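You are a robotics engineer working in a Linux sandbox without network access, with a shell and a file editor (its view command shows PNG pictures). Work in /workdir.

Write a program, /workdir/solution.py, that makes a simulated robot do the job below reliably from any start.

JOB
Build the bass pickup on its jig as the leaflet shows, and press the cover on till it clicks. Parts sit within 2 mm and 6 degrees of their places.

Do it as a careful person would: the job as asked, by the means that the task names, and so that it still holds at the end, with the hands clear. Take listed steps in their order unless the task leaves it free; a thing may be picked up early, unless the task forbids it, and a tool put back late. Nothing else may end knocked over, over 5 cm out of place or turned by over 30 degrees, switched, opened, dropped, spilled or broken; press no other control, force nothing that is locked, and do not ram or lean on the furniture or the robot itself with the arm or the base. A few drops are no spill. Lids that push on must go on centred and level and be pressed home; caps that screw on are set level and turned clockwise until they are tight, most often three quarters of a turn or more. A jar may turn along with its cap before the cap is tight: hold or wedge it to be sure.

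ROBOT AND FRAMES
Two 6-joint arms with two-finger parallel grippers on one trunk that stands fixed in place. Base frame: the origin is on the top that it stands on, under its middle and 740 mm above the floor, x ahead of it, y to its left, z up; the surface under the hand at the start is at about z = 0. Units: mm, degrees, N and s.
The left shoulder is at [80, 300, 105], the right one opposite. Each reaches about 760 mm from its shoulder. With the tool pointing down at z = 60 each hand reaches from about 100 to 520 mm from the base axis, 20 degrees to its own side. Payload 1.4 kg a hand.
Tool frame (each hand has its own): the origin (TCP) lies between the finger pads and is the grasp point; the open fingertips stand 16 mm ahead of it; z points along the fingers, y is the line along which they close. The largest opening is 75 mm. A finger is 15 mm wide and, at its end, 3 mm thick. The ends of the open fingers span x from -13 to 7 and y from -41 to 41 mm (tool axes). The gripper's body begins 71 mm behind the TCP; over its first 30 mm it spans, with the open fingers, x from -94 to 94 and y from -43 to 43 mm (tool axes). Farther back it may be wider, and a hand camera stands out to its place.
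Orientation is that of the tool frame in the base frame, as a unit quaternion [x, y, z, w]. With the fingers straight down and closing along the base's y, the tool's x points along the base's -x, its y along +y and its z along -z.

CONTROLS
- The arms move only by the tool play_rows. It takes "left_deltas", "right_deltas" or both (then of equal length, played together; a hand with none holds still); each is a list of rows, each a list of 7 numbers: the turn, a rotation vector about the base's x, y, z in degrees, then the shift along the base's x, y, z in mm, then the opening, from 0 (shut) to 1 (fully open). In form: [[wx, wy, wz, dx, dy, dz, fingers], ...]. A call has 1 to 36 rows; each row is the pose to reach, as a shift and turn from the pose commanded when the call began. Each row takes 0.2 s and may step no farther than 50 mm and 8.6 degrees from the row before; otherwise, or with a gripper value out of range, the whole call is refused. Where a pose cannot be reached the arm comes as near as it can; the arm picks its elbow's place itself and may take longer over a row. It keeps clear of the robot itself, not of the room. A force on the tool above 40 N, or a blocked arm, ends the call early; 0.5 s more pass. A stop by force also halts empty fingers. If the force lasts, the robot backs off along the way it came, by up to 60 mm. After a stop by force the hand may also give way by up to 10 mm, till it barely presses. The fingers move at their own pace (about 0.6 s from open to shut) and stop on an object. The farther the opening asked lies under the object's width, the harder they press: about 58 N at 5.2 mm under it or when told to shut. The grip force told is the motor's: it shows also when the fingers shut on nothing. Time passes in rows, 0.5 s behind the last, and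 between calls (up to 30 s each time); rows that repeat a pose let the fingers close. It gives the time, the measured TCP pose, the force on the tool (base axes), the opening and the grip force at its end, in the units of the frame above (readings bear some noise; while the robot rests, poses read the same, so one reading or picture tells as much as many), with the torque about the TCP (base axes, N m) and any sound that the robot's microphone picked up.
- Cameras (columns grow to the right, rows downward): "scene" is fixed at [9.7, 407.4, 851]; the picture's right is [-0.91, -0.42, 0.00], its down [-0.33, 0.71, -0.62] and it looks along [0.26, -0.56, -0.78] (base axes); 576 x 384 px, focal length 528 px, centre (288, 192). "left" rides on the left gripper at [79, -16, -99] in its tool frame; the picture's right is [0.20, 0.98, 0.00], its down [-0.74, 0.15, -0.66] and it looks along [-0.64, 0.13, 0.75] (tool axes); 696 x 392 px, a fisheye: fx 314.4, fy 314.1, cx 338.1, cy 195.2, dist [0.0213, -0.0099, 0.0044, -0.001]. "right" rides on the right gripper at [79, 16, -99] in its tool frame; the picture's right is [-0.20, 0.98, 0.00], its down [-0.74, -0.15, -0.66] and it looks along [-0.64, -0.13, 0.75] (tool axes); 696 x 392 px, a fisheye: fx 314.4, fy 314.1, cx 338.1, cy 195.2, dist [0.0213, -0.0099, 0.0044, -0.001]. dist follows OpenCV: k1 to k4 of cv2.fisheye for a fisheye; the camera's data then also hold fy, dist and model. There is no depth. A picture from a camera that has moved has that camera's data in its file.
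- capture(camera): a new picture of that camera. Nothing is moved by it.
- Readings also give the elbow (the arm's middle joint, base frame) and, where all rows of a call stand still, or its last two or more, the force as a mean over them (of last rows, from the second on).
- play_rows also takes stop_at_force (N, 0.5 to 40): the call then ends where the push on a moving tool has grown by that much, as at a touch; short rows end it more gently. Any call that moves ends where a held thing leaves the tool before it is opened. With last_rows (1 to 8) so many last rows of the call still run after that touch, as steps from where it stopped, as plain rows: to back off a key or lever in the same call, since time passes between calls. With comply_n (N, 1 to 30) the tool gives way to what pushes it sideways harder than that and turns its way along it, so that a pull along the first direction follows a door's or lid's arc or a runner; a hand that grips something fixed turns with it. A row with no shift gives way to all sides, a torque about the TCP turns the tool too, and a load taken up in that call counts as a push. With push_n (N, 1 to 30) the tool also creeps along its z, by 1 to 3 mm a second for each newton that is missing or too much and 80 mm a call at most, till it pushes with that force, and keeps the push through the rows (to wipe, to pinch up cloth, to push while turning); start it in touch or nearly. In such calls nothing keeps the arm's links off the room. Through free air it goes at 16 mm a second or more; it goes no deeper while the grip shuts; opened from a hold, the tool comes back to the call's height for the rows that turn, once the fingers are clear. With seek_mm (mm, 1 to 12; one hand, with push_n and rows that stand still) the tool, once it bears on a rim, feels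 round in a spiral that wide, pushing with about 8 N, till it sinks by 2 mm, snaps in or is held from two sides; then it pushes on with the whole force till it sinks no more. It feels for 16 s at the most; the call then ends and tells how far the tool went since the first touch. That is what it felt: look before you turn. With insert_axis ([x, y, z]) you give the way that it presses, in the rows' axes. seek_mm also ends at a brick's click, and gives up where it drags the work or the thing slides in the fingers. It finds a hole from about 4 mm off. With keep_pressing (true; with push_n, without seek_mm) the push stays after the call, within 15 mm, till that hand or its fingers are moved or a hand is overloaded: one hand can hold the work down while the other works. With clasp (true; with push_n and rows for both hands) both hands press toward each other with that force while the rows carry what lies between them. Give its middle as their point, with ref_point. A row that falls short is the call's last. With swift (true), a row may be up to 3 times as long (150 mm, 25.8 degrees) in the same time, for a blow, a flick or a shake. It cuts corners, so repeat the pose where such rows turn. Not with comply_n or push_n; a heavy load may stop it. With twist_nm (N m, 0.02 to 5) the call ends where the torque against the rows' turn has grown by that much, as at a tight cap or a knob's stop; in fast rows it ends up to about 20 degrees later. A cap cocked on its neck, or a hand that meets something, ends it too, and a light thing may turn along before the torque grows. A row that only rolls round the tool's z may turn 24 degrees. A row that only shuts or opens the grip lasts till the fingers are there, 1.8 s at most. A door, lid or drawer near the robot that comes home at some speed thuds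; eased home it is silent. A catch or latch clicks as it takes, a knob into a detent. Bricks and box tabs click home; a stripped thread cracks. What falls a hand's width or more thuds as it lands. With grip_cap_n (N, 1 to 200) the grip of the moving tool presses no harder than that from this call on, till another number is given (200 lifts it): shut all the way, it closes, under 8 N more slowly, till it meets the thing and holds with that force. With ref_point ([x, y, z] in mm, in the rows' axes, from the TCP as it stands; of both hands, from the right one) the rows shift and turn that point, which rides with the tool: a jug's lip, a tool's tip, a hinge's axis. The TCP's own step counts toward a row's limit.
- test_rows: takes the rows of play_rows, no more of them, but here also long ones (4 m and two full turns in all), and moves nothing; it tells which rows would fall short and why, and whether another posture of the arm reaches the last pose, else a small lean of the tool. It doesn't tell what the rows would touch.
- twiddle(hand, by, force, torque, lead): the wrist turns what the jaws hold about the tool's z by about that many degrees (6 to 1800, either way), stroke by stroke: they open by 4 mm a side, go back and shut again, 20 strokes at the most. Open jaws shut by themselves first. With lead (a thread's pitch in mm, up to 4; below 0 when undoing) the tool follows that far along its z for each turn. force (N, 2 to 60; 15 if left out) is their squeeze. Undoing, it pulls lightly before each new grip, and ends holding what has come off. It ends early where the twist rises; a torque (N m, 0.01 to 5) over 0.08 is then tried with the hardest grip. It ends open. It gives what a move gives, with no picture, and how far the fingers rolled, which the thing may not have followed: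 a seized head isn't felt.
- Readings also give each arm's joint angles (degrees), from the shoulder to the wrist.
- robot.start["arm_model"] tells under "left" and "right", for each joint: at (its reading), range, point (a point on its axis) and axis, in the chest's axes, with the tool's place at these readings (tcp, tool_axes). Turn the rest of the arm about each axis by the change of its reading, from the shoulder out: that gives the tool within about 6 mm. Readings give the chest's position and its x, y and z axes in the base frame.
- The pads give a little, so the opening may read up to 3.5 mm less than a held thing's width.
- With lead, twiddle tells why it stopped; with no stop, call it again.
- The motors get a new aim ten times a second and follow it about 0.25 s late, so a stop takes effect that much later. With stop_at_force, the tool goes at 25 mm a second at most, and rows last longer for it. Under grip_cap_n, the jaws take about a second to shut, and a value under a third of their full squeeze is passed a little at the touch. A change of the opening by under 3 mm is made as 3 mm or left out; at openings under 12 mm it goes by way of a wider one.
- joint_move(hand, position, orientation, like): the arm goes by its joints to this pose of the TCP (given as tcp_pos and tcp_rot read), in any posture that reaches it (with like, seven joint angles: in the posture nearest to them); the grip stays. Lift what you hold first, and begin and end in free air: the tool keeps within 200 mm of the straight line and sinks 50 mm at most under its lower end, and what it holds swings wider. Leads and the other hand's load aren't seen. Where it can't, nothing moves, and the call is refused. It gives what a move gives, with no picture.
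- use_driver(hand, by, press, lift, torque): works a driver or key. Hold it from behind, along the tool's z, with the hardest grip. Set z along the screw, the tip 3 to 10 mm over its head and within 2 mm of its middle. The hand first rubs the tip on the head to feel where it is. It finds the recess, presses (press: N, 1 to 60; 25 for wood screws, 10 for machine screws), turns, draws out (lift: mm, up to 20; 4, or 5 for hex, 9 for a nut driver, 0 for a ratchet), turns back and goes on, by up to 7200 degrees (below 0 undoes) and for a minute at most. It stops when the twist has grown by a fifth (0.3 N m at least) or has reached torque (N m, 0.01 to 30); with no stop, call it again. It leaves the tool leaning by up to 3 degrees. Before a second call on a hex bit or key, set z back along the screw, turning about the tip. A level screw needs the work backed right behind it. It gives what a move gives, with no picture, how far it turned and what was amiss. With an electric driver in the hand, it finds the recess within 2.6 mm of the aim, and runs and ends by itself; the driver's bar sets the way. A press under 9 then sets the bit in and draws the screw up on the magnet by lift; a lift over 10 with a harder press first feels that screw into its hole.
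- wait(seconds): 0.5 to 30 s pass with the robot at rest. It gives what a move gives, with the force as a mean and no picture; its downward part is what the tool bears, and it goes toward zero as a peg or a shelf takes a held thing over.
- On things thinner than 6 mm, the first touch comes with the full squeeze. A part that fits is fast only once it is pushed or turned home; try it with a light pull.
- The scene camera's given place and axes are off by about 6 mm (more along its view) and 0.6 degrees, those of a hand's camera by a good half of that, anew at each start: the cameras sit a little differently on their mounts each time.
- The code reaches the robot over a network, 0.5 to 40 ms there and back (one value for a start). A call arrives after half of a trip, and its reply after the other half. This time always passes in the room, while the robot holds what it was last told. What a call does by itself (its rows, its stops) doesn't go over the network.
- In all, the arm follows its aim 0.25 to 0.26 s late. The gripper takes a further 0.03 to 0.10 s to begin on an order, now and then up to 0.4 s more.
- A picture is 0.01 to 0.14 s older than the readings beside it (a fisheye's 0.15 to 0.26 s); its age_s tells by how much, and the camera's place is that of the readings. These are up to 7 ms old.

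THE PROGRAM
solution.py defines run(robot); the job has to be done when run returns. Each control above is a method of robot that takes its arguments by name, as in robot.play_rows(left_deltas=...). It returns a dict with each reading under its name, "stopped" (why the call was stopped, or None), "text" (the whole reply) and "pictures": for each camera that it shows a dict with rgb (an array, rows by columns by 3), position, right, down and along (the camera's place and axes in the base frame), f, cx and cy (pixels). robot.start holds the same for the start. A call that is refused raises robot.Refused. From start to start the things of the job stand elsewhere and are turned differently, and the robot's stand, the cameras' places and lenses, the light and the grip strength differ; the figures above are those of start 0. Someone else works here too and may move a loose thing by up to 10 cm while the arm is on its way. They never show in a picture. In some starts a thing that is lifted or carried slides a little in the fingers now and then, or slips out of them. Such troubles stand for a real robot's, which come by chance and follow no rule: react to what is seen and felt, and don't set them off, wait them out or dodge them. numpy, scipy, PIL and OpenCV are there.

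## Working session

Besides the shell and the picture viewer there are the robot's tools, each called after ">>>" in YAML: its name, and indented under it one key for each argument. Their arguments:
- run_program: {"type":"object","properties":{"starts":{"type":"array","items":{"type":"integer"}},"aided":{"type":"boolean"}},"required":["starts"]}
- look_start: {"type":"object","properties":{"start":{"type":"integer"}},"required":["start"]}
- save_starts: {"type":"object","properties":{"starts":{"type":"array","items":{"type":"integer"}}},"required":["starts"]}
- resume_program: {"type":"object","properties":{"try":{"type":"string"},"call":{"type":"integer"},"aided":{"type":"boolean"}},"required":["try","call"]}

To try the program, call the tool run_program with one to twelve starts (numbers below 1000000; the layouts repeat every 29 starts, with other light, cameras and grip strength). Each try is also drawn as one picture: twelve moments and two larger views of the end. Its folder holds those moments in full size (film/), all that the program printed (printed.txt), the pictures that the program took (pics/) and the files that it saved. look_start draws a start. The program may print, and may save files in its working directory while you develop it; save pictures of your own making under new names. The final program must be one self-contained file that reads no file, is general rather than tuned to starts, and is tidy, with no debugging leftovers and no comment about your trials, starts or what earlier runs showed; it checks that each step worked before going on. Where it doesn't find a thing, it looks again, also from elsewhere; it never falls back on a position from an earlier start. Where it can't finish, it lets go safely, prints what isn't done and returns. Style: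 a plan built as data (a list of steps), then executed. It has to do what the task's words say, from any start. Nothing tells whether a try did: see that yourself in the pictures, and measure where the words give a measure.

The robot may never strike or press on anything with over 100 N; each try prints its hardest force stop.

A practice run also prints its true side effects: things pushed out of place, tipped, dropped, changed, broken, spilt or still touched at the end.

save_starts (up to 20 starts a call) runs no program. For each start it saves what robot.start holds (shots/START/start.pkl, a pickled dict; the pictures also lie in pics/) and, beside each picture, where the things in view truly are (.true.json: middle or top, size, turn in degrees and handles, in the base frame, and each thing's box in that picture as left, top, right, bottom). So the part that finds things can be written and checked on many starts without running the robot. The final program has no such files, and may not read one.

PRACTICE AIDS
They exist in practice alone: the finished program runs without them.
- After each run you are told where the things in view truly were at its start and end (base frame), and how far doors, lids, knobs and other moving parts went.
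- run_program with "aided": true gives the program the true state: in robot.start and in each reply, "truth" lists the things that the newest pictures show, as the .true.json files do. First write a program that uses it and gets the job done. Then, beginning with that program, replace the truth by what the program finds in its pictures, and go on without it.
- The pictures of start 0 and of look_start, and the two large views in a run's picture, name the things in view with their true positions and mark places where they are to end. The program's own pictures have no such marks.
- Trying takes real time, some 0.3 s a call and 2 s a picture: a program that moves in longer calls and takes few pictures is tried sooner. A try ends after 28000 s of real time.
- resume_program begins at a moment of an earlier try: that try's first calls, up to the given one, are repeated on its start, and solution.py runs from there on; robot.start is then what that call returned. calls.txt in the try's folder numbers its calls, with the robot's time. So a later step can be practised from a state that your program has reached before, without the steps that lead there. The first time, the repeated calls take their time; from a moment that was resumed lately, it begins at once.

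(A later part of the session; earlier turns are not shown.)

```bash
cd /workdir; cat src/30_pictures.py src/40_filter.py
```

```text
# ---------------------------------------------------------------- pictures

MAT, PINE, WALNUT, BRASS, CREAM, BLACK, SLATE, STEEL, OTHER, GLARE = range(10)
BROWN = (PINE, WALNUT, OTHER)
CUES = np.array([(.33, .33, .33), (-.33, -.33, -.33), (1, -1, 0), (0, .68, -1)])    # from LIGHT to YELLOW


class View:
    """A picture of a hand camera, in linear light and scaled so that the green mat has the colour (1, 1, 1)."""

    def __init__(self, picture):
        light = (np.asarray(picture["rgb"], np.float32) / 255) ** 2
        r, g, b = cv2.split(cv2.blur(light, (5, 5)))
        green = (g > 1.2 * r) & (g > 1.1 * b) & (g > .02)
        self.clipped = cv2.blur(light[..., 0], (3, 3)) > .93
        light /= np.median(light[green], 0) if green.mean() > .01 else np.float32([.13, .19, .12])
        self.light = light
        self.size = np.array(light.shape[1::-1])
        self.focal = np.array([picture["f"], picture["fy"]])
        self.centre = np.array([picture["cx"], picture["cy"]]) - .5
        self.dist = np.array(picture["dist"])
        axes = np.transpose([picture["right"], picture["down"], picture["along"]])
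        self.given = pose(Rotation.from_matrix(axes).as_matrix(), picture["position"])
        self.slopes = {}
        r, g, b = cv2.split(np.log(cv2.GaussianBlur(light, (0, 0), .8) + .02))
        red, blue = r - g, b - g
        self.colours = np.select(
            [(red < .17) & (np.abs(blue) < .25) & (g > -1.8), (red > .5) & (blue < -.8), red > 1.6,
             (red > 1.08) & (blue < -.15), (red > .7) & (blue < -.15), self.clipped, (g < -1.15) & (blue > .05),
             (blue > red - .08) & (blue > .25), (g > .3) & (red > .4) & (blue < red - .38), red < .7],
            [MAT, BRASS, OTHER, WALNUT, PINE, GLARE, BLACK, SLATE, CREAM, STEEL], OTHER).astype(np.uint8)

    def bend(self, angle):
        s, k = angle * angle, self.dist
        return 1 + s * (k[0] + s * (k[1] + s * (k[2] + s * k[3])))

    def pixels(self, points):
        """Pixels of points that are given in the camera's frame."""
        r = np.hypot(points[..., 0], points[..., 1]) + 1e-9
        angle = np.minimum(np.arctan2(r, points[..., 2]), 1.5)
        return points[..., :2] * (angle * self.bend(angle) / r)[..., None] * self.focal + self.centre

    def rays(self, uv):
        m = (np.asarray(uv, float) - self.centre) / self.focal
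        angle = r = np.linalg.norm(m, axis=-1, keepdims=True) + 1e-9
        for _ in range(4):
            angle = r / self.bend(angle)
        return np.concatenate([m / r * np.sin(angle), np.cos(angle)], -1)

    def inside(self, uv):
        in_lens = np.linalg.norm((uv - self.centre) / self.focal, axis=-1) < 1.06
        return in_lens & (uv > 5).all(-1) & (uv < self.size - 6).all(-1)

    def index(self, uv):
        return tuple(np.clip(uv.round(), 0, self.size - 1).astype(int).T[::-1])

    def colour_at(self, uv):
        return self.colours[self.index(uv)]

    def slope(self, blur):
        """Gradients of brightness and of redness."""
        if blur not in self.slopes:
            rgb = self.light + .03
            both = np.dstack([30 * np.log(rgb.mean(2)), 39 * np.log(rgb[..., 0] / rgb[..., 1])])
            both = cv2.GaussianBlur(both, (0, 0), blur) * np.float32(np.hypot(blur, .9) * .31)
            self.slopes[blur] = np.dstack([cv2.Sobel(both, -1, 1, 0), cv2.Sobel(both, -1, 0, 1)])
        return self.slopes[blur]

    def edges_near(self, uv, normals, kinds, reach):
        """The offset along each normal to the best edge within reach, and that edge's strength."""
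        s = np.arange(-int(2 * reach) - 5, int(2 * reach) + 6) / 2
        profile = 0
        for aside in (-.7, .7):
            at = (uv + aside * normals[:, ::-1] * (1, -1))[:, None] + s[:, None] * normals[:, None]
            profile = profile + cv2.remap(self.light, at.astype(np.float32), None, cv2.INTER_CUBIC) / 2
        x = np.arange(-4, 5) / 2
        kernel = x * np.exp(-x * x)
        windows = np.lib.stride_tricks.sliding_window_view(profile, 9, axis=1)
        rise = windows @ (kernel / (kernel @ x))
        colour = np.maximum(windows.mean(3), 0) + .03
        level, plain = colour.mean(2), np.sqrt((rise ** 2).mean(2))
        hue = np.hypot(.38 * plain, .7 * level * np.ptp(rise / colour, axis=2))
        response = np.choose(kinds[:, None], [plain, *np.moveaxis(-rise @ CUES.T, 2, 0), hue])
        before, at, after, s = response[:, :-2], response[:, 1:-1], response[:, 2:], s[5:-5]
        strength = np.where((at >= before) & (at > after), 50 * np.maximum(at, 0) / np.sqrt(level[:, 1:-1]), 0)
        best = np.arange(len(uv)), np.argmax(np.sqrt(strength) * np.exp(-.7 * (s / reach) ** 2), 1)
        bow = np.minimum(before[best] - 2 * at[best] + after[best], -1e-6)
        return s[best[1]] + np.clip((before[best] - after[best]) / bow / 4, -.5, .5), strength[best]


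class Fit:
    """A shape at a pose C in the camera's frame, to be drawn onto the edges in the picture."""

    def __init__(self, view, shape, C, blockers=()):
        self.view, self.shape, self.blockers = view, shape, blockers
        self.share, self.information = 0., np.zeros((6, 6))
        self.set(C)

    def in_sight(self, points, own=()):
        eye = inv(self.C)[:3, 3]
        seen = self.view.inside(self.view.pixels(apply(self.C, points)))
        seen[seen] = ~hidden(points[seen], eye, own, -.15)
        ahead = apply(self.C, points[seen] + 3 * unit(eye - points[seen]))
        seen[seen] = ~hidden(ahead, np.zeros(3), self.blockers, .8)
        return seen

    def set(self, C):
        self.C = C
        rows, counts = self.shape.outline(inv(C)[:3, 3])
        rows = rows[counts]
        seen = self.in_sight(rows[:, :3], self.shape.solids)
        self.exposed = seen.sum() / max(len(rows), 1)
        self.points, self.along, self.out = np.split(rows[seen, :9], 3, axis=1)
        self.kinds, self.weights = rows[seen, 9].astype(int), rows[seen, 11]

    def image(self):
        """Pixels of the edge points, their outward normals, and how a twist of the shape moves them along these."""
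        def pixels(shift):
            return self.view.pixels(apply(self.C, self.points + .05 * shift))
        uv = pixels(0)
        normals = unit(pixels(self.along) - uv)[:, ::-1] * (1, -1)
        normals *= np.where(np.sum(normals * (pixels(self.out) - uv), 1) < 0, -1, 1)[:, None]
        g = np.stack([np.sum((pixels(axis) - uv) * normals, 1) / .05 for axis in np.eye(3)], 1)
        return uv, normals, np.c_[np.cross(self.points, g), g]

    def search(self, cov):
        """Looks through the poses that the covariance allows, from coarse to fine."""
        dice = np.random.default_rng(0)
        while len(self.points) >= 8:
            _, normals, J = self.image()
            doubt = np.sqrt(np.mean(np.sum(J @ cov * J, 1)))
            if doubt < 1.3:
                return
            twists = dice.standard_normal((int(np.clip(150 * doubt, 300, 1500)), 6)) @ np.linalg.cholesky(cov).T * 1.3
            twists[0] = 0
            some = np.linspace(0, len(J) - 1, min(90, len(J))).astype(int)
            points = self.points[some] @ Rotation.from_rotvec(twists[:, :3]).as_matrix().transpose(0, 2, 1)
            uv = self.view.pixels(apply(self.C, points + twists[:, None, 3:]).astype(np.float32))
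            g = cv2.remap(self.view.slope(1.2 if doubt < 3 else 2 if doubt < 7 else 3.5),
                          uv.astype(np.float32), None, cv2.INTER_LINEAR)
            nu, nv = normals[some].T
            light, warm = g[..., 0] * nu + g[..., 2] * nv, g[..., 1] * nu + g[..., 3] * nv
            plain = light ** 2 + warm ** 2
            match = np.choose(self.kinds[some], [plain, np.minimum(light, 0) ** 2, np.maximum(light, 0) ** 2,
                                                 2 * np.minimum(warm, 0) ** 2, plain, plain + warm ** 2])
            score = match / ((g * g).sum(2) + 100) @ self.weights[some]
            self.set(self.C @ step_of(twists[score.argmax()]))
            cov = cov / 4

    def refine(self, expected, cov, reaches=(3, 2, 1.5, 1.5)):
        """Weighs the edges against the expected pose. A seventh unknown is how far bright areas bleed."""
        prior = np.linalg.inv(block_diag(cov, .25 ** 2))
        for reach in reaches:
            if len(self.points) < 8:
                return
            uv, normals, J = self.image()
            glaring = (self.kinds == YELLOW) & self.view.clipped[self.view.index(uv - 3 * normals)]
            kinds = np.where(glaring, LIGHT, self.kinds)
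            J = np.c_[J, np.take([0, 1, -1, 1, 0, 0], kinds)]
            offset, strength = self.view.edges_near(uv, normals, kinds, reach)
            so_far, x = np.r_[twist_of(inv(expected) @ self.C), 0], np.zeros(7)
            for _ in range(5):
                misfit = offset - J @ x
                w = self.weights * strength ** 2 / (strength ** 2 + 9) / (1 + (misfit / (.3 * reach)) ** 2) / .45 ** 2
                H = J.T * w @ J
                x = np.linalg.solve(H + prior, J.T @ (w * offset) - prior @ so_far)
            self.C = self.C @ step_of(x)
        self.good = (np.abs(misfit) < np.where(self.kinds == HUE, 1.3, .8)) & (strength > 1.5)
        self.share = self.weights @ self.good / self.weights.sum()
        self.information = H[:6, :6] - np.outer(H[:6, 6], H[:6, 6]) / (H[6, 6] + prior[6, 6])

    def run(self, cov):
        expected = self.C
        self.search(cov)
        self.refine(expected, cov)
        twist = twist_of(inv(expected) @ self.C)
        self.share *= twist @ np.linalg.solve(cov, twist) < 40
        return self

    def coloured(self, colours, unseen):
        """The share of the plain surface in sight that has one of these colours."""
        skin = self.shape.skin[self.in_sight(self.shape.skin)]
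        if not len(skin):
            return unseen
        return np.isin(self.view.colour_at(self.view.pixels(apply(self.C, skin))), colours).mean()

    def covers(self, rays):
        """Which of these rays of the camera meet the shape."""
        return hidden(900 * rays, np.zeros(3), moved(self.shape.solids, self.C), 1)


# ---------------------------------------------------------------- what is known, and how well

class Filter:
    """One Gaussian over the errors of all its members. A member has a slot in it and takes corrections by shift()."""

    def __init__(self):
        self.cov, self.members = np.zeros((0, 0)), []

    def join(self, member, cov):
        member.slot = np.arange(len(cov)) + len(self.cov)
        self.cov = block_diag(self.cov, cov)
        self.members.append(member)

    def leave(self, member):
        self.members.remove(member)
        self.cov = np.delete(np.delete(self.cov, member.slot, 0), member.slot, 1)
        for other in self.members:
            other.slot = other.slot - len(member.slot) * (other.slot[0] > member.slot[0])

    def select(self, slot):
        return np.eye(len(self.cov))[slot]

    def of(self, G):
        return G @ self.cov @ G.T

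    def change(self, slot, G, noise):
        """The errors in the slot become G times all errors, plus noise."""
        self.cov[slot] = G @ self.cov
        self.cov[:, slot] = self.cov @ G.T
        self.cov[np.ix_(slot, slot)] += noise

    def loosen(self, slot, noise):
        self.change(slot, self.select(slot), noise)

    def learn(self, G, cov, outcome, information):
        """G times the errors had this covariance; a measurement with this information has put it at the outcome."""
        cross = self.cov @ G.T
        correction = cross @ np.linalg.solve(cov, outcome)
        self.cov -= cross @ information @ np.linalg.solve(np.eye(len(cov)) + cov @ information, cross.T)
        self.cov = (self.cov + self.cov.T) / 2
        for member in self.members:
            member.shift(correction[member.slot])

    def measure(self, G, value, noise):
        cov = self.of(G)
        self.learn(G, cov, cov @ np.linalg.solve(cov + noise, value), np.linalg.inv(noise))


class Chain:
    """The six joints of an arm as the robot describes them; angles in radians."""
    JOINTS = [0, 1, 3, 4, 5, 6]
    MARGINS = np.array([(5, -5), (5, -5), (24, -5), (5, -5), (5, -5), (7, -7)]) * DEG

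    def __init__(self, start, side):
        model = start["arm_model"][side]
        chest = pose(np.transpose(start["chest axes"]), start["chest position"])
        self.at, self.limits = (np.array(model[key])[self.JOINTS] * DEG for key in ("at", "range"))
        self.limits += self.MARGINS
        self.points = apply(chest, np.array(model["point"])[self.JOINTS])
        self.axes = unit(np.array(model["axis"])[self.JOINTS] @ chest[:3, :3].T)
        self.tool = chest @ pose(Rotation.from_matrix(np.transpose(model["tool_axes"])).as_matrix(), model["tcp"])
        self.foot = self.points[0] * (1, 1, 0)

    def forward(self, q):
        """The tool's pose, the joints' twists as columns, and the joints' places."""
        R, t, axes, points = np.eye(3), np.zeros(3), [], []
        for axis, point, angle in zip(self.axes, self.points, q - self.at):
            axes.append(R @ axis)
            points.append(R @ point + t)
            R = R @ rot(axis * angle)
            t = points[-1] - R @ point
        return pose(R, t) @ self.tool, np.c_[axes, np.cross(points, axes)].T, np.array(points)

    def bearing(self, point):
        return np.arctan2(*(point - self.foot)[1::-1]) / DEG

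    def solve(self, T, guess=None):
        """Joint angles for a pose, or None."""
        q = guess
        if q is None:
            q, swing = self.at.copy(), self.bearing(T[:3, 3]) - self.bearing(self.tool[:3, 3])
            q[0] += swing * DEG * np.sign(self.axes[0, 2])
            roll = heading(T @ inv(self.tool)) - swing
            q[5] += ((roll + 180) % 360 - 180) * DEG * np.sign(self.axes[5, 2])
        scale = np.array([200, 200, 200, 1, 1, 1])
        for _ in range(25):
            now, twists, _ = self.forward(q)
            back = inv(now)
            error = twist_of(back @ T) * scale
            if np.linalg.norm(error) < .02:
                return q
            J = scale[:, None] * (adjoint(back) @ twists)
            change = np.linalg.solve(J.T @ J + 10 * np.eye(6), J.T @ error)
            q = q + change * min(1, .4 / np.abs(change).max())
        return None

    def allows(self, q):
        return q is not None and (q > self.limits[:, 0]).all() and (q < self.limits[:, 1]).all()


class ArmModel:
    """Where an arm's tool and camera truly are, given its readings."""
    STAND, ZERO, SAG, PLAY, HERE, MOUNT = (slice(6 * i, 6 * i + 6) for i in range(6))

    def __init__(self, start, side, known):
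        self.side, self.known, self.chain = side, known, Chain(start, side)
        self.errors = np.zeros(36)
        self.errors[self.SAG] = np.array([0, .06, .05, .6, .6, 0]) * DEG    # per N m
        self.errors[self.PLAY] = np.array([.1, .02, .02, .03, .06, .03]) * DEG
        self.unexplained = spread(.1, .35)
        known.join(self, block_diag(spread(.7, 9), np.diag((np.array([1, 1, 1, 2.5, 2.5, 2]) * DEG) ** 2),
                                    np.diag((np.array([.01, .06, .15, .3, .5, .01]) * DEG) ** 2),
                                    np.eye(6) * (.025 * DEG) ** 2, self.unexplained, spread(.45, 3.5)))
        self.q, self.slack, self.read, self.mounts = None, np.zeros(6), None, []
        self.note(start)

    def shift(self, correction):
        self.errors += correction

    def note(self, reply):
        """Takes in the readings of a reply."""
        self.width = reply[self.side + "_grip_width"]
        self.force = np.array(reply[self.side + "_ft_force"])
        read = pose(Rotation.from_quat(reply[self.side + "_tcp_rot"]).as_matrix(), reply[self.side + "_tcp_pos"])
        if self.read is not None and np.allclose(read, self.read):
            return
        told = np.array(reply[self.side + "_joint angles"])[Chain.JOINTS] * DEG
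        q = self.chain.solve(read, told)
        if q is None or np.abs(q - told).max() > 4 * DEG:
            q = told
        if self.read is not None:
            self.slack = np.clip(self.slack + (q - self.q) / np.maximum(self.errors[self.PLAY], .03 * DEG), -1, 1)
            kept = np.exp(-.02 - np.linalg.norm(twist_of(inv(self.read) @ read) * (200, 200, 200, 1, 1, 1)) / 100)
            slot = self.slot[self.HERE]
            self.errors[self.HERE] *= kept
            self.known.change(slot, kept * self.known.select(slot), (1 - kept ** 2) * self.unexplained)
        self.read, self.q = read, q

    def torques(self, q):
        """Gravity's torque on each joint, from rough masses at the elbow, the wrist and the hand."""
        tool, twists, points = self.chain.forward(q)
        total = np.zeros(6)
        for at, kg, joints in ((points[2], .9, 2), (points[3], .7, 3), (points[4], .4, 4),
                               (apply(tool, -100 * UP), .8, 6)):
            total[:joints] += (np.r_[np.cross(at, -UP), -UP] @ twists)[:joints] * kg * .00981
        return total

    def correction(self, q, slack):
        """What turns the read pose at these joint angles into the true one."""
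        e, foot = self.errors, pose(p=self.chain.foot)
        bent = q + e[self.ZERO] + e[self.SAG] * self.torques(q) - e[self.PLAY] * slack
        return foot @ step_of(e[self.STAND]) @ inv(foot) @ self.chain.forward(bent)[0] @ inv(self.chain.forward(q)[0])

    @property
    def tool(self):
        return self.correction(self.q, self.slack) @ self.read @ step_of(self.errors[self.HERE])

    @property
    def mount(self):
        nominal = self.mounts[0] @ step_of(np.mean([twist_of(inv(self.mounts[0]) @ m) for m in self.mounts], 0))
        return nominal @ step_of(self.errors[self.MOUNT])

    @property
    def camera(self):
        return self.tool @ self.mount

    def reading_for(self, T, guess=None):
        """The reading and its joint angles, or None for these, when the tool truly is at T."""
        T = T @ inv(step_of(self.errors[self.HERE]))
        read = inv(self.correction(self.q, 0)) @ T
        for _ in range(3):
            guess = self.chain.solve(read, guess)
            if guess is None:
                break
            read = inv(self.correction(guess, self.slack)) @ T
        return read, guess

    def tool_errors(self):
        """The tool's twist in its own frame as a linear function of the filter's errors."""
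        into = adjoint(inv(self.tool))
        joints = into @ self.chain.forward(self.q)[1]
        G = np.hstack([into @ adjoint(pose(p=self.chain.foot)), joints, joints * self.torques(self.q),
                       -joints * self.slack, np.eye(6), np.zeros((6, 6))])
        return G @ self.known.select(self.slot)

    def mount_errors(self):
        return self.known.select(self.slot[self.MOUNT])
```

```bash
cd /workdir; cat src/50_bench.py
```

```text
# ---------------------------------------------------------------- the things on the bench

@dataclass(eq=False)
class Kind:
    name: str
    shape: Shape
    colours: tuple
    count: int = 1      # of how many such things track is kept
    fixed: bool = False
    tip: float = 0      # the height of the fingertips over its foot when it is held
    entry: float = 0    # the height over its seat at which it first meets the work
    rest: float = 0     # the height over its seat down to which the hand can bring it
    force: float = 30   # of the grip, in N
    fallen: object = None    # the kind that stands for it when it has fallen and lies any way up


JIG = Kind("jig", jig_shape(), (PINE,), fixed=True)
STAND = Kind("stand", stand_shape(), (WALNUT,), fixed=True)
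RACK = Kind("rack", rack_shape(), (WALNUT,), fixed=True)
PLATE = Kind("base plate", plate_shape(), (BRASS, GLARE), tip=0, entry=7, force=45)
COVER = Kind("cover", cover_shape(), (BLACK,), tip=8, entry=19, rest=1.5, force=25)
FALLEN_COIL = Kind("fallen coil", coil_shape(fallen=True), (CREAM, GLARE, STEEL, BRASS, *BROWN), count=0, force=25)
FALLEN_BAR = Kind("fallen bar", bar_shape(fallen=True), (SLATE, BLACK), count=0)
COIL = Kind("coil", coil_shape(), (CREAM, GLARE), count=2, tip=2.5, entry=9, force=25, fallen=FALLEN_COIL)
BAR = Kind("bar", bar_shape(), (SLATE,), tip=1.5, entry=3, fallen=FALLEN_BAR)
POLE = Kind("pole piece", pole_shape(), (STEEL, SLATE, GLARE), count=12, tip=14, entry=18.2, rest=8)
KINDS = [JIG, STAND, RACK, PLATE, COVER, COIL, BAR, POLE, FALLEN_COIL, FALLEN_BAR]

LYING = flat(z=POLE.shape.size[0] / 2) @ pose(rot((0, np.pi / 2, 0))) @ flat(z=-POLE.shape.size[2] / 2)
UPENDED = flat(z=POLE.shape.size[2]) @ DOWN
ROBOT = [prism(104, 104, 52, 0, 60), prism(80, 80, 40, 0, 500),
         *(prism(84, 84, 42, 0, 140, (60, y)) for y in (-300, 300))]
FIT_ERROR = spread(.08, .06)


def resting(shape, R):
    """The pose of a shape that is turned by R and has its middle over the origin and its lowest corner at zero."""
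    return pose(R, UP * (np.abs(R[2]) @ shape.size) / 2) @ flat(z=-shape.size[2] / 2)


class Thing:
    """Its pose T is in the base frame, or in the tool frame of the arm that holds it."""

    def __init__(self, kind, T):
        self.kind, self.shape, self.T = kind, kind.shape, T
        self.holder, self.built, self.seen, self.fit = None, False, None, None
        self.hits = self.misses = 0

    def shift(self, correction):
        self.T = self.T @ step_of(correction)

    @property
    def middle(self):
        return apply(self.T, UP * self.shape.size[2] / 2)

    @property
    def points(self):
        return apply(self.T, self.shape.edges[:, :3])

    @property
    def solids(self):
        return moved(self.shape.solids, self.T)

    @property
    def loose(self):
        return not (self.kind.fixed or self.built or self.holder)

    @property
    def lying(self):
        return self.kind is POLE and bool(tilt(self.T) > 45)

    @property
    def fallen(self):
        return self.shape.two_faced

    def breadth(self, held):
        """Its size between the fingers when it has this pose in the tool frame."""
        across = np.abs(held[1, :3])
        return across[1:] @ self.shape.size[1:] if self.fallen else self.shape.size[across.argmax()]

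    def play(self, turn, shift):
        """The covariance of a twist about the tool's axes between the fingertips if it is held, else about level ones."""
        into = adjoint(inv(self.T) @ pose(p=.75 * TIP if self.holder else self.T[:3, 3]))
        return into @ spread(turn, shift) @ into.T

    def slide(self):
        """The covariance of a slide in the fingers, which goes mostly downward."""
        down = np.r_[0, 0, 0, (self.holder.tool @ self.T)[2, :3]]
        share = .3 if self.kind is POLE else 1
        return self.play((1, 5, 1), (2, .2, 2)) * share ** 2 + np.outer(down, down) * 2 ** 2


class Ground:
    """A map of where the bare mat, or a known thing on it, has been seen."""
    CELL, CORNER = 4, np.array([-100, -720])

    def __init__(self):
        self.bare, self.covered = np.zeros((2, 210, 360), np.uint8)
        self.points = np.dstack([np.indices(self.bare.shape).transpose(1, 2, 0) * self.CELL + self.CORNER, self.covered])
        self.depth, self.wall = np.zeros((2, *self.bare.shape))

    def cells(self, points):
        return np.clip(((points[:, :2] - self.CORNER) / self.CELL).round(), 0, np.subtract(self.bare.shape, 1)).astype(int)

    def note(self, view, camera, things):
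        ahead = apply(inv(camera), self.points)
        near = np.linalg.norm(ahead, axis=2) < 2.2 * camera[2, 3]
        uv = view.pixels(ahead[near])
        self.bare[near] |= view.inside(uv) & (view.colour_at(uv) == MAT)
        for thing in things:
            cv2.fillConvexPoly(self.covered, cv2.convexHull(self.cells(thing.points)[:, ::-1].astype(np.int32)), 1)
        self.depth = cv2.distanceTransform(1 - (self.bare | self.covered), cv2.DIST_L2, 5) * self.CELL

    def find_walls(self, beyond):
        """Wide unknown things beyond this x, such as a leaflet, are taken to rise steeply behind their near edge."""
        _, labels = cv2.connectedComponents((self.depth > 12).astype(np.uint8))
        wide = cv2.dilate(np.isin(labels, labels[self.depth > 70]).astype(np.uint8), np.ones((7, 7), np.uint8))
        x = self.points[..., 0]
        edge = np.maximum.accumulate(np.where(wide & (self.depth > 0) & (x > beyond), -np.inf, x))
        self.wall = cv2.dilate(x - edge, np.ones((1, 9), np.uint8))

    def wall_room(self, points):
        """How far the points may go on toward the walls, up to 12 mm."""
        behind = [self.wall[tuple(self.cells(points + (ahead, 0, 0)).T)] for ahead in (0, 4, 8, 12)]
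        return 4 * np.all(3.5 * np.array(behind) <= np.maximum(points[:, 2], 0), 1).sum() - 4

    def room(self, points):
        """The room between the points and unknown things. The wider such a thing is, the higher it may rise."""
        height = 2 * np.maximum(self.depth[tuple(self.cells(points).T)] - 10, 0)
        return min((points[:, 2] - height).min() + 1, self.wall_room(points) / 4)

    def open_places(self, radius):
        return self.points[::2, ::2][cv2.distanceTransform(self.bare, cv2.DIST_L2, 5)[::2, ::2] * self.CELL > radius]


def on_plane(rays, eye, z):
    return (eye + rays * (z - eye[2]) / rays[:, 2:])[:, :2]


def box_round(points):
    """The centre and the sides of the smallest rectangle round the points, and the direction of its length."""
    centre, sides, angle = cv2.minAreaRect(points.astype(np.float32))
    return centre, sides, angle + 90 * (sides[1] > sides[0])


class Bench:
    """Keeps track of the things, from the pictures that it is given."""

    def __init__(self, known):
        self.known, self.things, self.ground = known, [], Ground()
        self.mistakes = []    # things that turned out to be something else
        self.lost = []        # the kinds that had to be searched for, and so may have fallen

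    def all(self, *kinds):
        return [t for t in self.things if t.kind in kinds]

    def held(self, arm):
        return next((t for t in self.things if t.holder is arm), None)

    def add(self, thing, cov):
        self.known.join(thing, cov)
        self.things.append(thing)

    def forget(self, thing):
        self.known.leave(thing)
        self.things.remove(thing)

    def dismiss(self, thing):
        self.mistakes.append(thing)
        if thing in self.things:
            self.forget(thing)

    def clearance(self, tool, width, without=None):
        """The room, up to 3 mm, round a hand with its fingers this far open. Room below the hand counts 3 mm more."""
        tool = raised(tool, 3)
        points, solids = apply(tool, hand_points(width)), moved(hand_solids(width), tool)
        room = min(self.ground.room(points), gap(points, ROBOT))
        for thing in self.things:
            near = np.linalg.norm(thing.middle[:2] - tool[:2, 3]) < 170 + thing.shape.size[0] / 2
            if near and not thing.holder and thing is not without:
                room = min(room, gap(points, thing.solids), gap(thing.points, solids))
        return room

    def floor(self, point):
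        """The height of the fixed or built things at a place."""
        heights = np.arange(60, 0, -.1)
        column = np.c_[np.tile(point[:2], (len(heights), 1)), heights]
        inside = np.zeros(len(heights), bool)
        for thing in self.things:
            if thing.kind.fixed or thing.built:
                for s in thing.solids:
                    inside |= (column @ s[:, :3].T <= s[:, 3]).all(1)
        return heights[inside].max(initial=0)

    # ---- what handling tells

    def attach(self, thing, arm):
        """The fingers have shut on the thing, which centres it between the pads and turns it square to them."""
        thing.T, thing.holder = inv(arm.tool) @ thing.T, arm
        self.known.change(thing.slot, self.known.select(thing.slot) - adjoint(inv(thing.T)) @ arm.tool_errors(),
                          thing.play((8, .5, 6), (.25, 4, .25)))
        for _ in range(2):
            across, middle = thing.T[1, :3], UP * thing.shape.size[2] / 2
            axes = np.eye(3)[[2] if thing.kind is POLE and abs(across[2]) < .7 else np.abs(across) < .7]
            rows = np.vstack([np.r_[np.cross(middle, across), across], np.c_[np.cross(axes, across), 0 * axes]])
            self.known.measure(rows @ self.known.select(thing.slot), -np.r_[thing.middle[1], axes @ across],
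                               np.diag([.5] + [1 * DEG] * len(axes)) ** 2)

    def carried_errors(self, thing):
        return self.known.select(thing.slot) + adjoint(inv(thing.T)) @ thing.holder.tool_errors()

    def detach(self, thing):
        self.known.change(thing.slot, self.carried_errors(thing), spread(.7, (.5, .5, 1.2)))
        thing.T, thing.holder = thing.holder.tool @ thing.T, None

    def touch(self, thing, base, higher):
        """The held thing bears on the base, which shows that it is so much higher over it than was thought."""
        self.known.loosen(thing.slot, thing.play((.1, .5, .1), (.7, .05, .7)))
        G = self.carried_errors(thing) - adjoint(inv(thing.holder.tool @ thing.T) @ base.T) @ self.known.select(base.slot)
        self.known.measure(G[5:], [higher], np.eye(1) * .4 ** 2)

    def tie(self, thing, base, place, noise):
        """The thing sits at a place on another."""
        self.known.change(thing.slot, adjoint(inv(place)) @ self.known.select(base.slot), noise)
        thing.T = base.T @ place

    # ---- following known things

    def relative(self, thing, arm):
        """The thing's pose in the arm's camera, and its twist as a linear function of the filter's errors."""
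        C = inv(arm.mount if thing.holder else arm.camera) @ thing.T
        camera = arm.mount_errors() + (0 if thing.holder else adjoint(inv(arm.mount)) @ arm.tool_errors())
        return C, self.known.select(thing.slot) - adjoint(inv(C)) @ camera

    def blockers(self, arm, C, shape, but=None):
        """The solids that may hide a shape at C, in the camera's frame."""
        from_tool, from_base = inv(arm.mount), inv(arm.camera)
        solids = moved(hand_solids(arm.width + 1), from_tool)
        for other in self.things:
            if other is not but and other.holder in (None, arm):
                D = (from_tool if other.holder else from_base) @ other.T
                span = sum(np.linalg.norm(s.size * (.5, .5, 1)) / np.linalg.norm(P[:3, 3])
                           for s, P in ((shape, C), (other.shape, D)))
                if np.linalg.norm(unit(C[:3, 3]) - unit(D[:3, 3])) < 1.2 * span:
                    solids += moved(other.shape.solids, D)
        return solids

    def calibrate(self, arm, view):
        """Finds where the camera sits on the hand from the outline of the open fingers."""
        C = inv(arm.mount)
        G = -adjoint(inv(C)) @ arm.mount_errors()
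        cov = self.known.of(G) + spread(.2, .15)
        fit = Fit(view, fingers_shape(arm.width), C).run(cov)
        if fit.share > .6:
            self.known.learn(G, cov, twist_of(inv(C) @ fit.C), fit.information)
        return fit.share > .6

    def track(self, thing, arm, view):
        """Looks for a thing where it is expected. Gives True if it is there, False if not, None if it can't tell."""
        C, G = self.relative(thing, arm)
        distance, cov = np.linalg.norm(C[:3, 3]), self.known.of(G) + FIT_ERROR
        sure = np.sqrt(np.trace(cov[3:, 3:])) < max(thing.shape.size[0] / 2, 9)
        if C[2, 3] < 0 or distance > (380 if thing.kind is POLE else 500) or thing.kind is POLE and not sure:
            return None
        blockers = self.blockers(arm, C, thing.shape, thing)
        fit = Fit(view, thing.shape, C, blockers)
        if len(fit.points) < 12 or fit.exposed < (.4 if thing.loose else .15):
            return None
        slip = thing.play((.1, .3, .1), (.15, .05, .15)) * bool(thing.holder)
        fit.run(cov + slip)
        if fit.share < .85 and not thing.kind.fixed and distance < 300:
            far = thing.slide() if thing.holder else thing.play((.5, .5, 5), (4, 4, .3))
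            other = Fit(view, thing.shape, C, blockers).run(cov + far)
            if other.share > max(fit.share + .15, .7):
                fit, slip = other, far
        thing.fit = fit
        if fit.share < (.45 if thing.lying else .55) or len(fit.points) < 12 or fit.coloured((MAT,), 0) > .6:
            return False if sure and fit.exposed > .5 and distance < 380 else None
        self.known.loosen(thing.slot, slip)
        self.known.learn(G, cov + slip, twist_of(inv(C) @ fit.C), fit.information)
        return True

    def review(self, arm, view):
        """Updates the things in the picture, and forgets those that aren't there or are listed twice."""
        def order(thing):
            return thing.holder is not arm, KINDS.index(thing.kind), np.linalg.norm(thing.middle - arm.tool[:3, 3])
        for thing in sorted((t for t in self.things if t.holder in (None, arm)), key=order):
            if thing.built and thing.kind is POLE:
                continue
            thing.seen = self.track(thing, arm, view)
            if thing.seen:
                thing.hits, thing.misses = thing.hits + 1, 0
            thing.misses += thing.seen is False
            if thing.holder or thing.built:
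                continue
            gone = thing.seen is False and thing.loose and thing.fit.coloured((MAT,), 0) > .6
            twice = any(t is not thing and t.loose and t.hits >= thing.hits and
                        np.linalg.norm(t.middle - thing.middle) < 7 for t in self.all(thing.kind))
            if gone or twice or thing.misses >= thing.hits:
                self.forget(thing)

    # ---- finding new things

    def unexplained(self, arm, view):
        """The colours of the picture, with the known things painted over where they show their own."""
        colours = view.colours.copy()
        for thing in (t for t in self.things if not t.holder):
            ahead, inside = apply(inv(arm.camera), thing.points), np.zeros_like(colours)
            if ahead[:, 2].min() > 0:
                cv2.fillConvexPoly(inside, cv2.convexHull(view.pixels(ahead).round().astype(np.int32)), 1)
                own = np.isin(colours, (thing.kind.fallen or thing.kind).colours + BROWN)
                colours[own & (cv2.dilate(inside, np.ones((5, 5), np.uint8)) > 0)] = MAT
        return colours

    def patches(self, arm, view, colours, trimmed=False):
        """The rays, in the base frame, of each patch of these colours that no known thing accounts for."""
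        camera, mask = arm.camera, np.isin(self.unexplained(arm, view) if trimmed else view.colours, colours)
        mask = cv2.morphologyEx(mask.astype(np.uint8), cv2.MORPH_OPEN, np.ones((4 if STEEL in colours else 1,) * 2, np.uint8))
        count, labels, stats, _ = cv2.connectedComponentsWithStats(mask)
        taken = [s for t in self.things if not t.holder and set(t.kind.colours) & set(colours) for s in t.solids[:2]]
        hand = moved(hand_solids(arm.width) + [s for t in self.things if t.holder is arm for s in t.solids], arm.tool)
        for label in range(1, count):
            u, v, w, h, area = stats[label]
            if area < 25:
                continue
            uv = np.argwhere(labels[v:v + h, u:u + w] == label)[::1 + area // 500, ::-1] + (u, v)
            rays = view.rays(uv) @ camera[:3, :3].T
            rays = rays[view.inside(uv) & (rays[:, 2] < -.25)]
            ground = camera[:3, 3] - rays * camera[2, 3] / rays[:, 2:]
            free = ~hidden(ground, camera[:3, 3], hand, 2.5)
            if free.sum() >= 20 and (trimmed or hidden(ground[free], camera[:3, 3], taken, 2).mean() < .6):
                yield rays[free]

    def guesses(self, kind, rays, eye):
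        """Poses in which a thing of this kind would make such a patch, each with its doubt in tilt and height."""
        length, width, height = kind.shape.size
        mid = {COIL: height, BAR: 14, PLATE: 6, JIG: 7}.get(kind, height / 2)
        centre, sides, angle = box_round(on_plane(rays, eye, mid))
        slant = np.linalg.norm(centre - eye[:2]) / eye[2]
        smear = 12 + slant * (20 if kind in (PLATE, STAND) else height)
        if np.linalg.norm(np.r_[centre, 0] - eye) > (380 if kind is POLE else 480):
            return
        if kind is POLE:
            if 7 < max(sides) < 22 + smear and 4 < min(sides) < 26:
                angle += 180 * (apply(inv(flat(*centre, 0, angle)), eye)[0] < 0)
                levels = {self.floor(on_plane(rays, eye, level + mid).mean(0)) for level in (0, 9, 17)}
                z, rise = np.mean(list(levels)), .1 if levels == {0} else 1 + 1.5 * len(levels)
                yield flat(*on_plane(rays, eye, z + mid).mean(0), z), .05, rise
                for along in (0, 3.5, 7):
                    yield flat(*on_plane(rays, eye, z + .8 * width).mean(0), z, angle) @ flat(along) @ LYING, .05, rise
        elif .75 * length < max(sides) < 1.1 * length + smear and .6 * width < min(sides) < 1.1 * width + smear:
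            if kind is PLATE:
                yield flat(*centre, 4, angle), 7, 6
            elif kind is BAR:
                yield flat(*centre, 9, angle), 1.5, 6
            else:
                z = 0 if kind.fixed else max(self.floor(p) for p in cv2.boxPoints((centre, (length, width), angle)))
                for turn in (0, 90, 180, 270) if kind is STAND else (0,):
                    yield flat(*centre, z / 2, angle + turn), *((6, 6) if z else (.05, .1))

    def tumbles(self, kind, rays, eye):
        """Like guesses, for a part that has fallen and may lean on something."""
        length, width, height = kind.shape.size
        points = on_plane(rays, eye, 18)
        _, sides, _ = box_round(points)
        if not (.7 * length < max(sides) < 1.7 * length and 4 < min(sides) < width + height + 22):
            return
        rolls = (0, -40, 40, -80, 80) if kind.shape.two_faced else (0, -18, 18)
        highest = max(map(self.floor, points[::len(points) // 12]))
        for level, roll, pitch in itertools.product(np.arange(0, highest + 3, 10), rolls, (0, -17, 17)):
            T = flat(z=level) @ resting(kind.shape, rot((0, pitch * DEG, 0)) @ rot((roll * DEG, 0, 0)))
            centre, _, angle = box_round(on_plane(rays, eye, Thing(kind, T).middle[2]))
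            if np.linalg.norm(np.r_[centre, 0] - eye) < 330:
                yield flat(*centre, 0, angle) @ T, 9, 6

    def attempt(self, kind, T, lean, rise, arm, view):
        """Fits a guess. Gives the fit, the guess and the guess's covariance."""
        prior = Thing(kind, T).play((lean, lean, 30), (40, 40, rise))
        C = inv(arm.camera) @ T
        G = adjoint(inv(C)) @ (arm.mount_errors() + adjoint(inv(arm.mount)) @ arm.tool_errors())
        ray, off = unit(inv(C)[:3, 3]), 1.5 + kind.shape.size[0] / 35
        patch = block_diag(np.outer(T[2, :3], T[2, :3]) / ((6 if kind is POLE else 4) * DEG) ** 2,
                           (np.eye(3) - np.outer(ray, ray)) / off ** 2)
        cov = self.known.of(G) + prior + FIT_ERROR
        fit = Fit(view, kind.shape, C, self.blockers(arm, C, kind.shape))
        fit.search(np.linalg.inv(np.linalg.inv(cov) + patch))
        fit.refine(C, cov, (4, 3, 2, 1.5, 1.5))
        return fit, T, prior

    def merit(self, kind, fit, patch, lying):
        """Above zero if the edges fit, the thing has its colour, fills the patch and has ground or known things round it."""
        least = .5 if lying and kind in self.lost else .8 if kind.shape.two_faced else .7
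        if fit.share < least or fit.exposed < (.6 if kind is POLE else .45) or fit.coloured(kind.colours, .5) < .5:
            return 0
        if lying:
            axis = fit.view.colour_at(fit.view.pixels(apply(fit.C, np.outer(np.linspace(2, 20, 10), UP))))
            if np.mean(np.isin(axis, (STEEL, GLARE)) + .6 * (axis == SLATE)) < .75:
                return 0
        uv, normals, _ = fit.image()
        outside = uv + 6 * normals
        outside = outside[~fit.covers(fit.view.rays(outside))]
        known = hidden(900 * fit.view.rays(outside), np.zeros(3), fit.blockers, -1)
        filled = fit.covers(patch).mean()
        ground = np.isin(fit.view.colour_at(outside), (MAT,) if kind.fixed or kind is POLE else (MAT, WALNUT))
        free = (known | ground).sum() > (.8 if lying else .55) * len(outside)
        return fit.share + filled if free and filled > .7 else 0

    def discover(self, arm, view):
        """Adds the missing things that the picture shows."""
        for kind in KINDS:
            if len(self.all(kind)) < kind.count:
                self.detect(kind, self.patches(arm, view, kind.colours), self.guesses, arm, view)
        for kind in self.lost:
            if kind is not POLE and len(self.all(kind, kind.fallen)) < kind.count:
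                kind = kind.fallen or kind
                self.detect(kind, self.patches(arm, view, kind.colours, trimmed=True), self.tumbles, arm, view)

    def detect(self, kind, patches, guesses, arm, view):
        for rays in list(patches):
            tries = [self.attempt(kind, *guess, arm, view) for guess in guesses(kind, rays, arm.camera[:3, 3])]
            merits = [self.merit(kind, fit, rays @ arm.camera[:3, :3], kind is POLE and tilt(T) > 45) for fit, T, _ in tries]
            if any(merits) and not (kind.fixed and self.all(kind)):
                self.admit(kind, *tries[np.argmax(merits)], arm)

    def admit(self, kind, fit, guess, prior, arm):
        middle = Thing(kind, arm.camera @ fit.C).middle
        solids = ROBOT + [t.solids[0] for t in self.things if not t.holder]
        behind_wall = self.ground.wall_room(middle[None] * (1, 1, 0) + 40 * UP) < 0
        if behind_wall or gap(middle[None], solids) < 3 * (kind is POLE) or middle[2] < 0 and kind.shape.two_faced:
            return
        if sum(t.kind is kind and np.linalg.norm(t.middle - middle) < 15 for t in self.mistakes) > 1:
            return
        thing = Thing(kind, guess)
        self.add(thing, prior)
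        C, G = self.relative(thing, arm)
        self.known.learn(G, self.known.of(G) + FIT_ERROR, twist_of(inv(C) @ fit.C), fit.information)
        thing.hits, thing.seen, thing.fit = 1, True, fit
```

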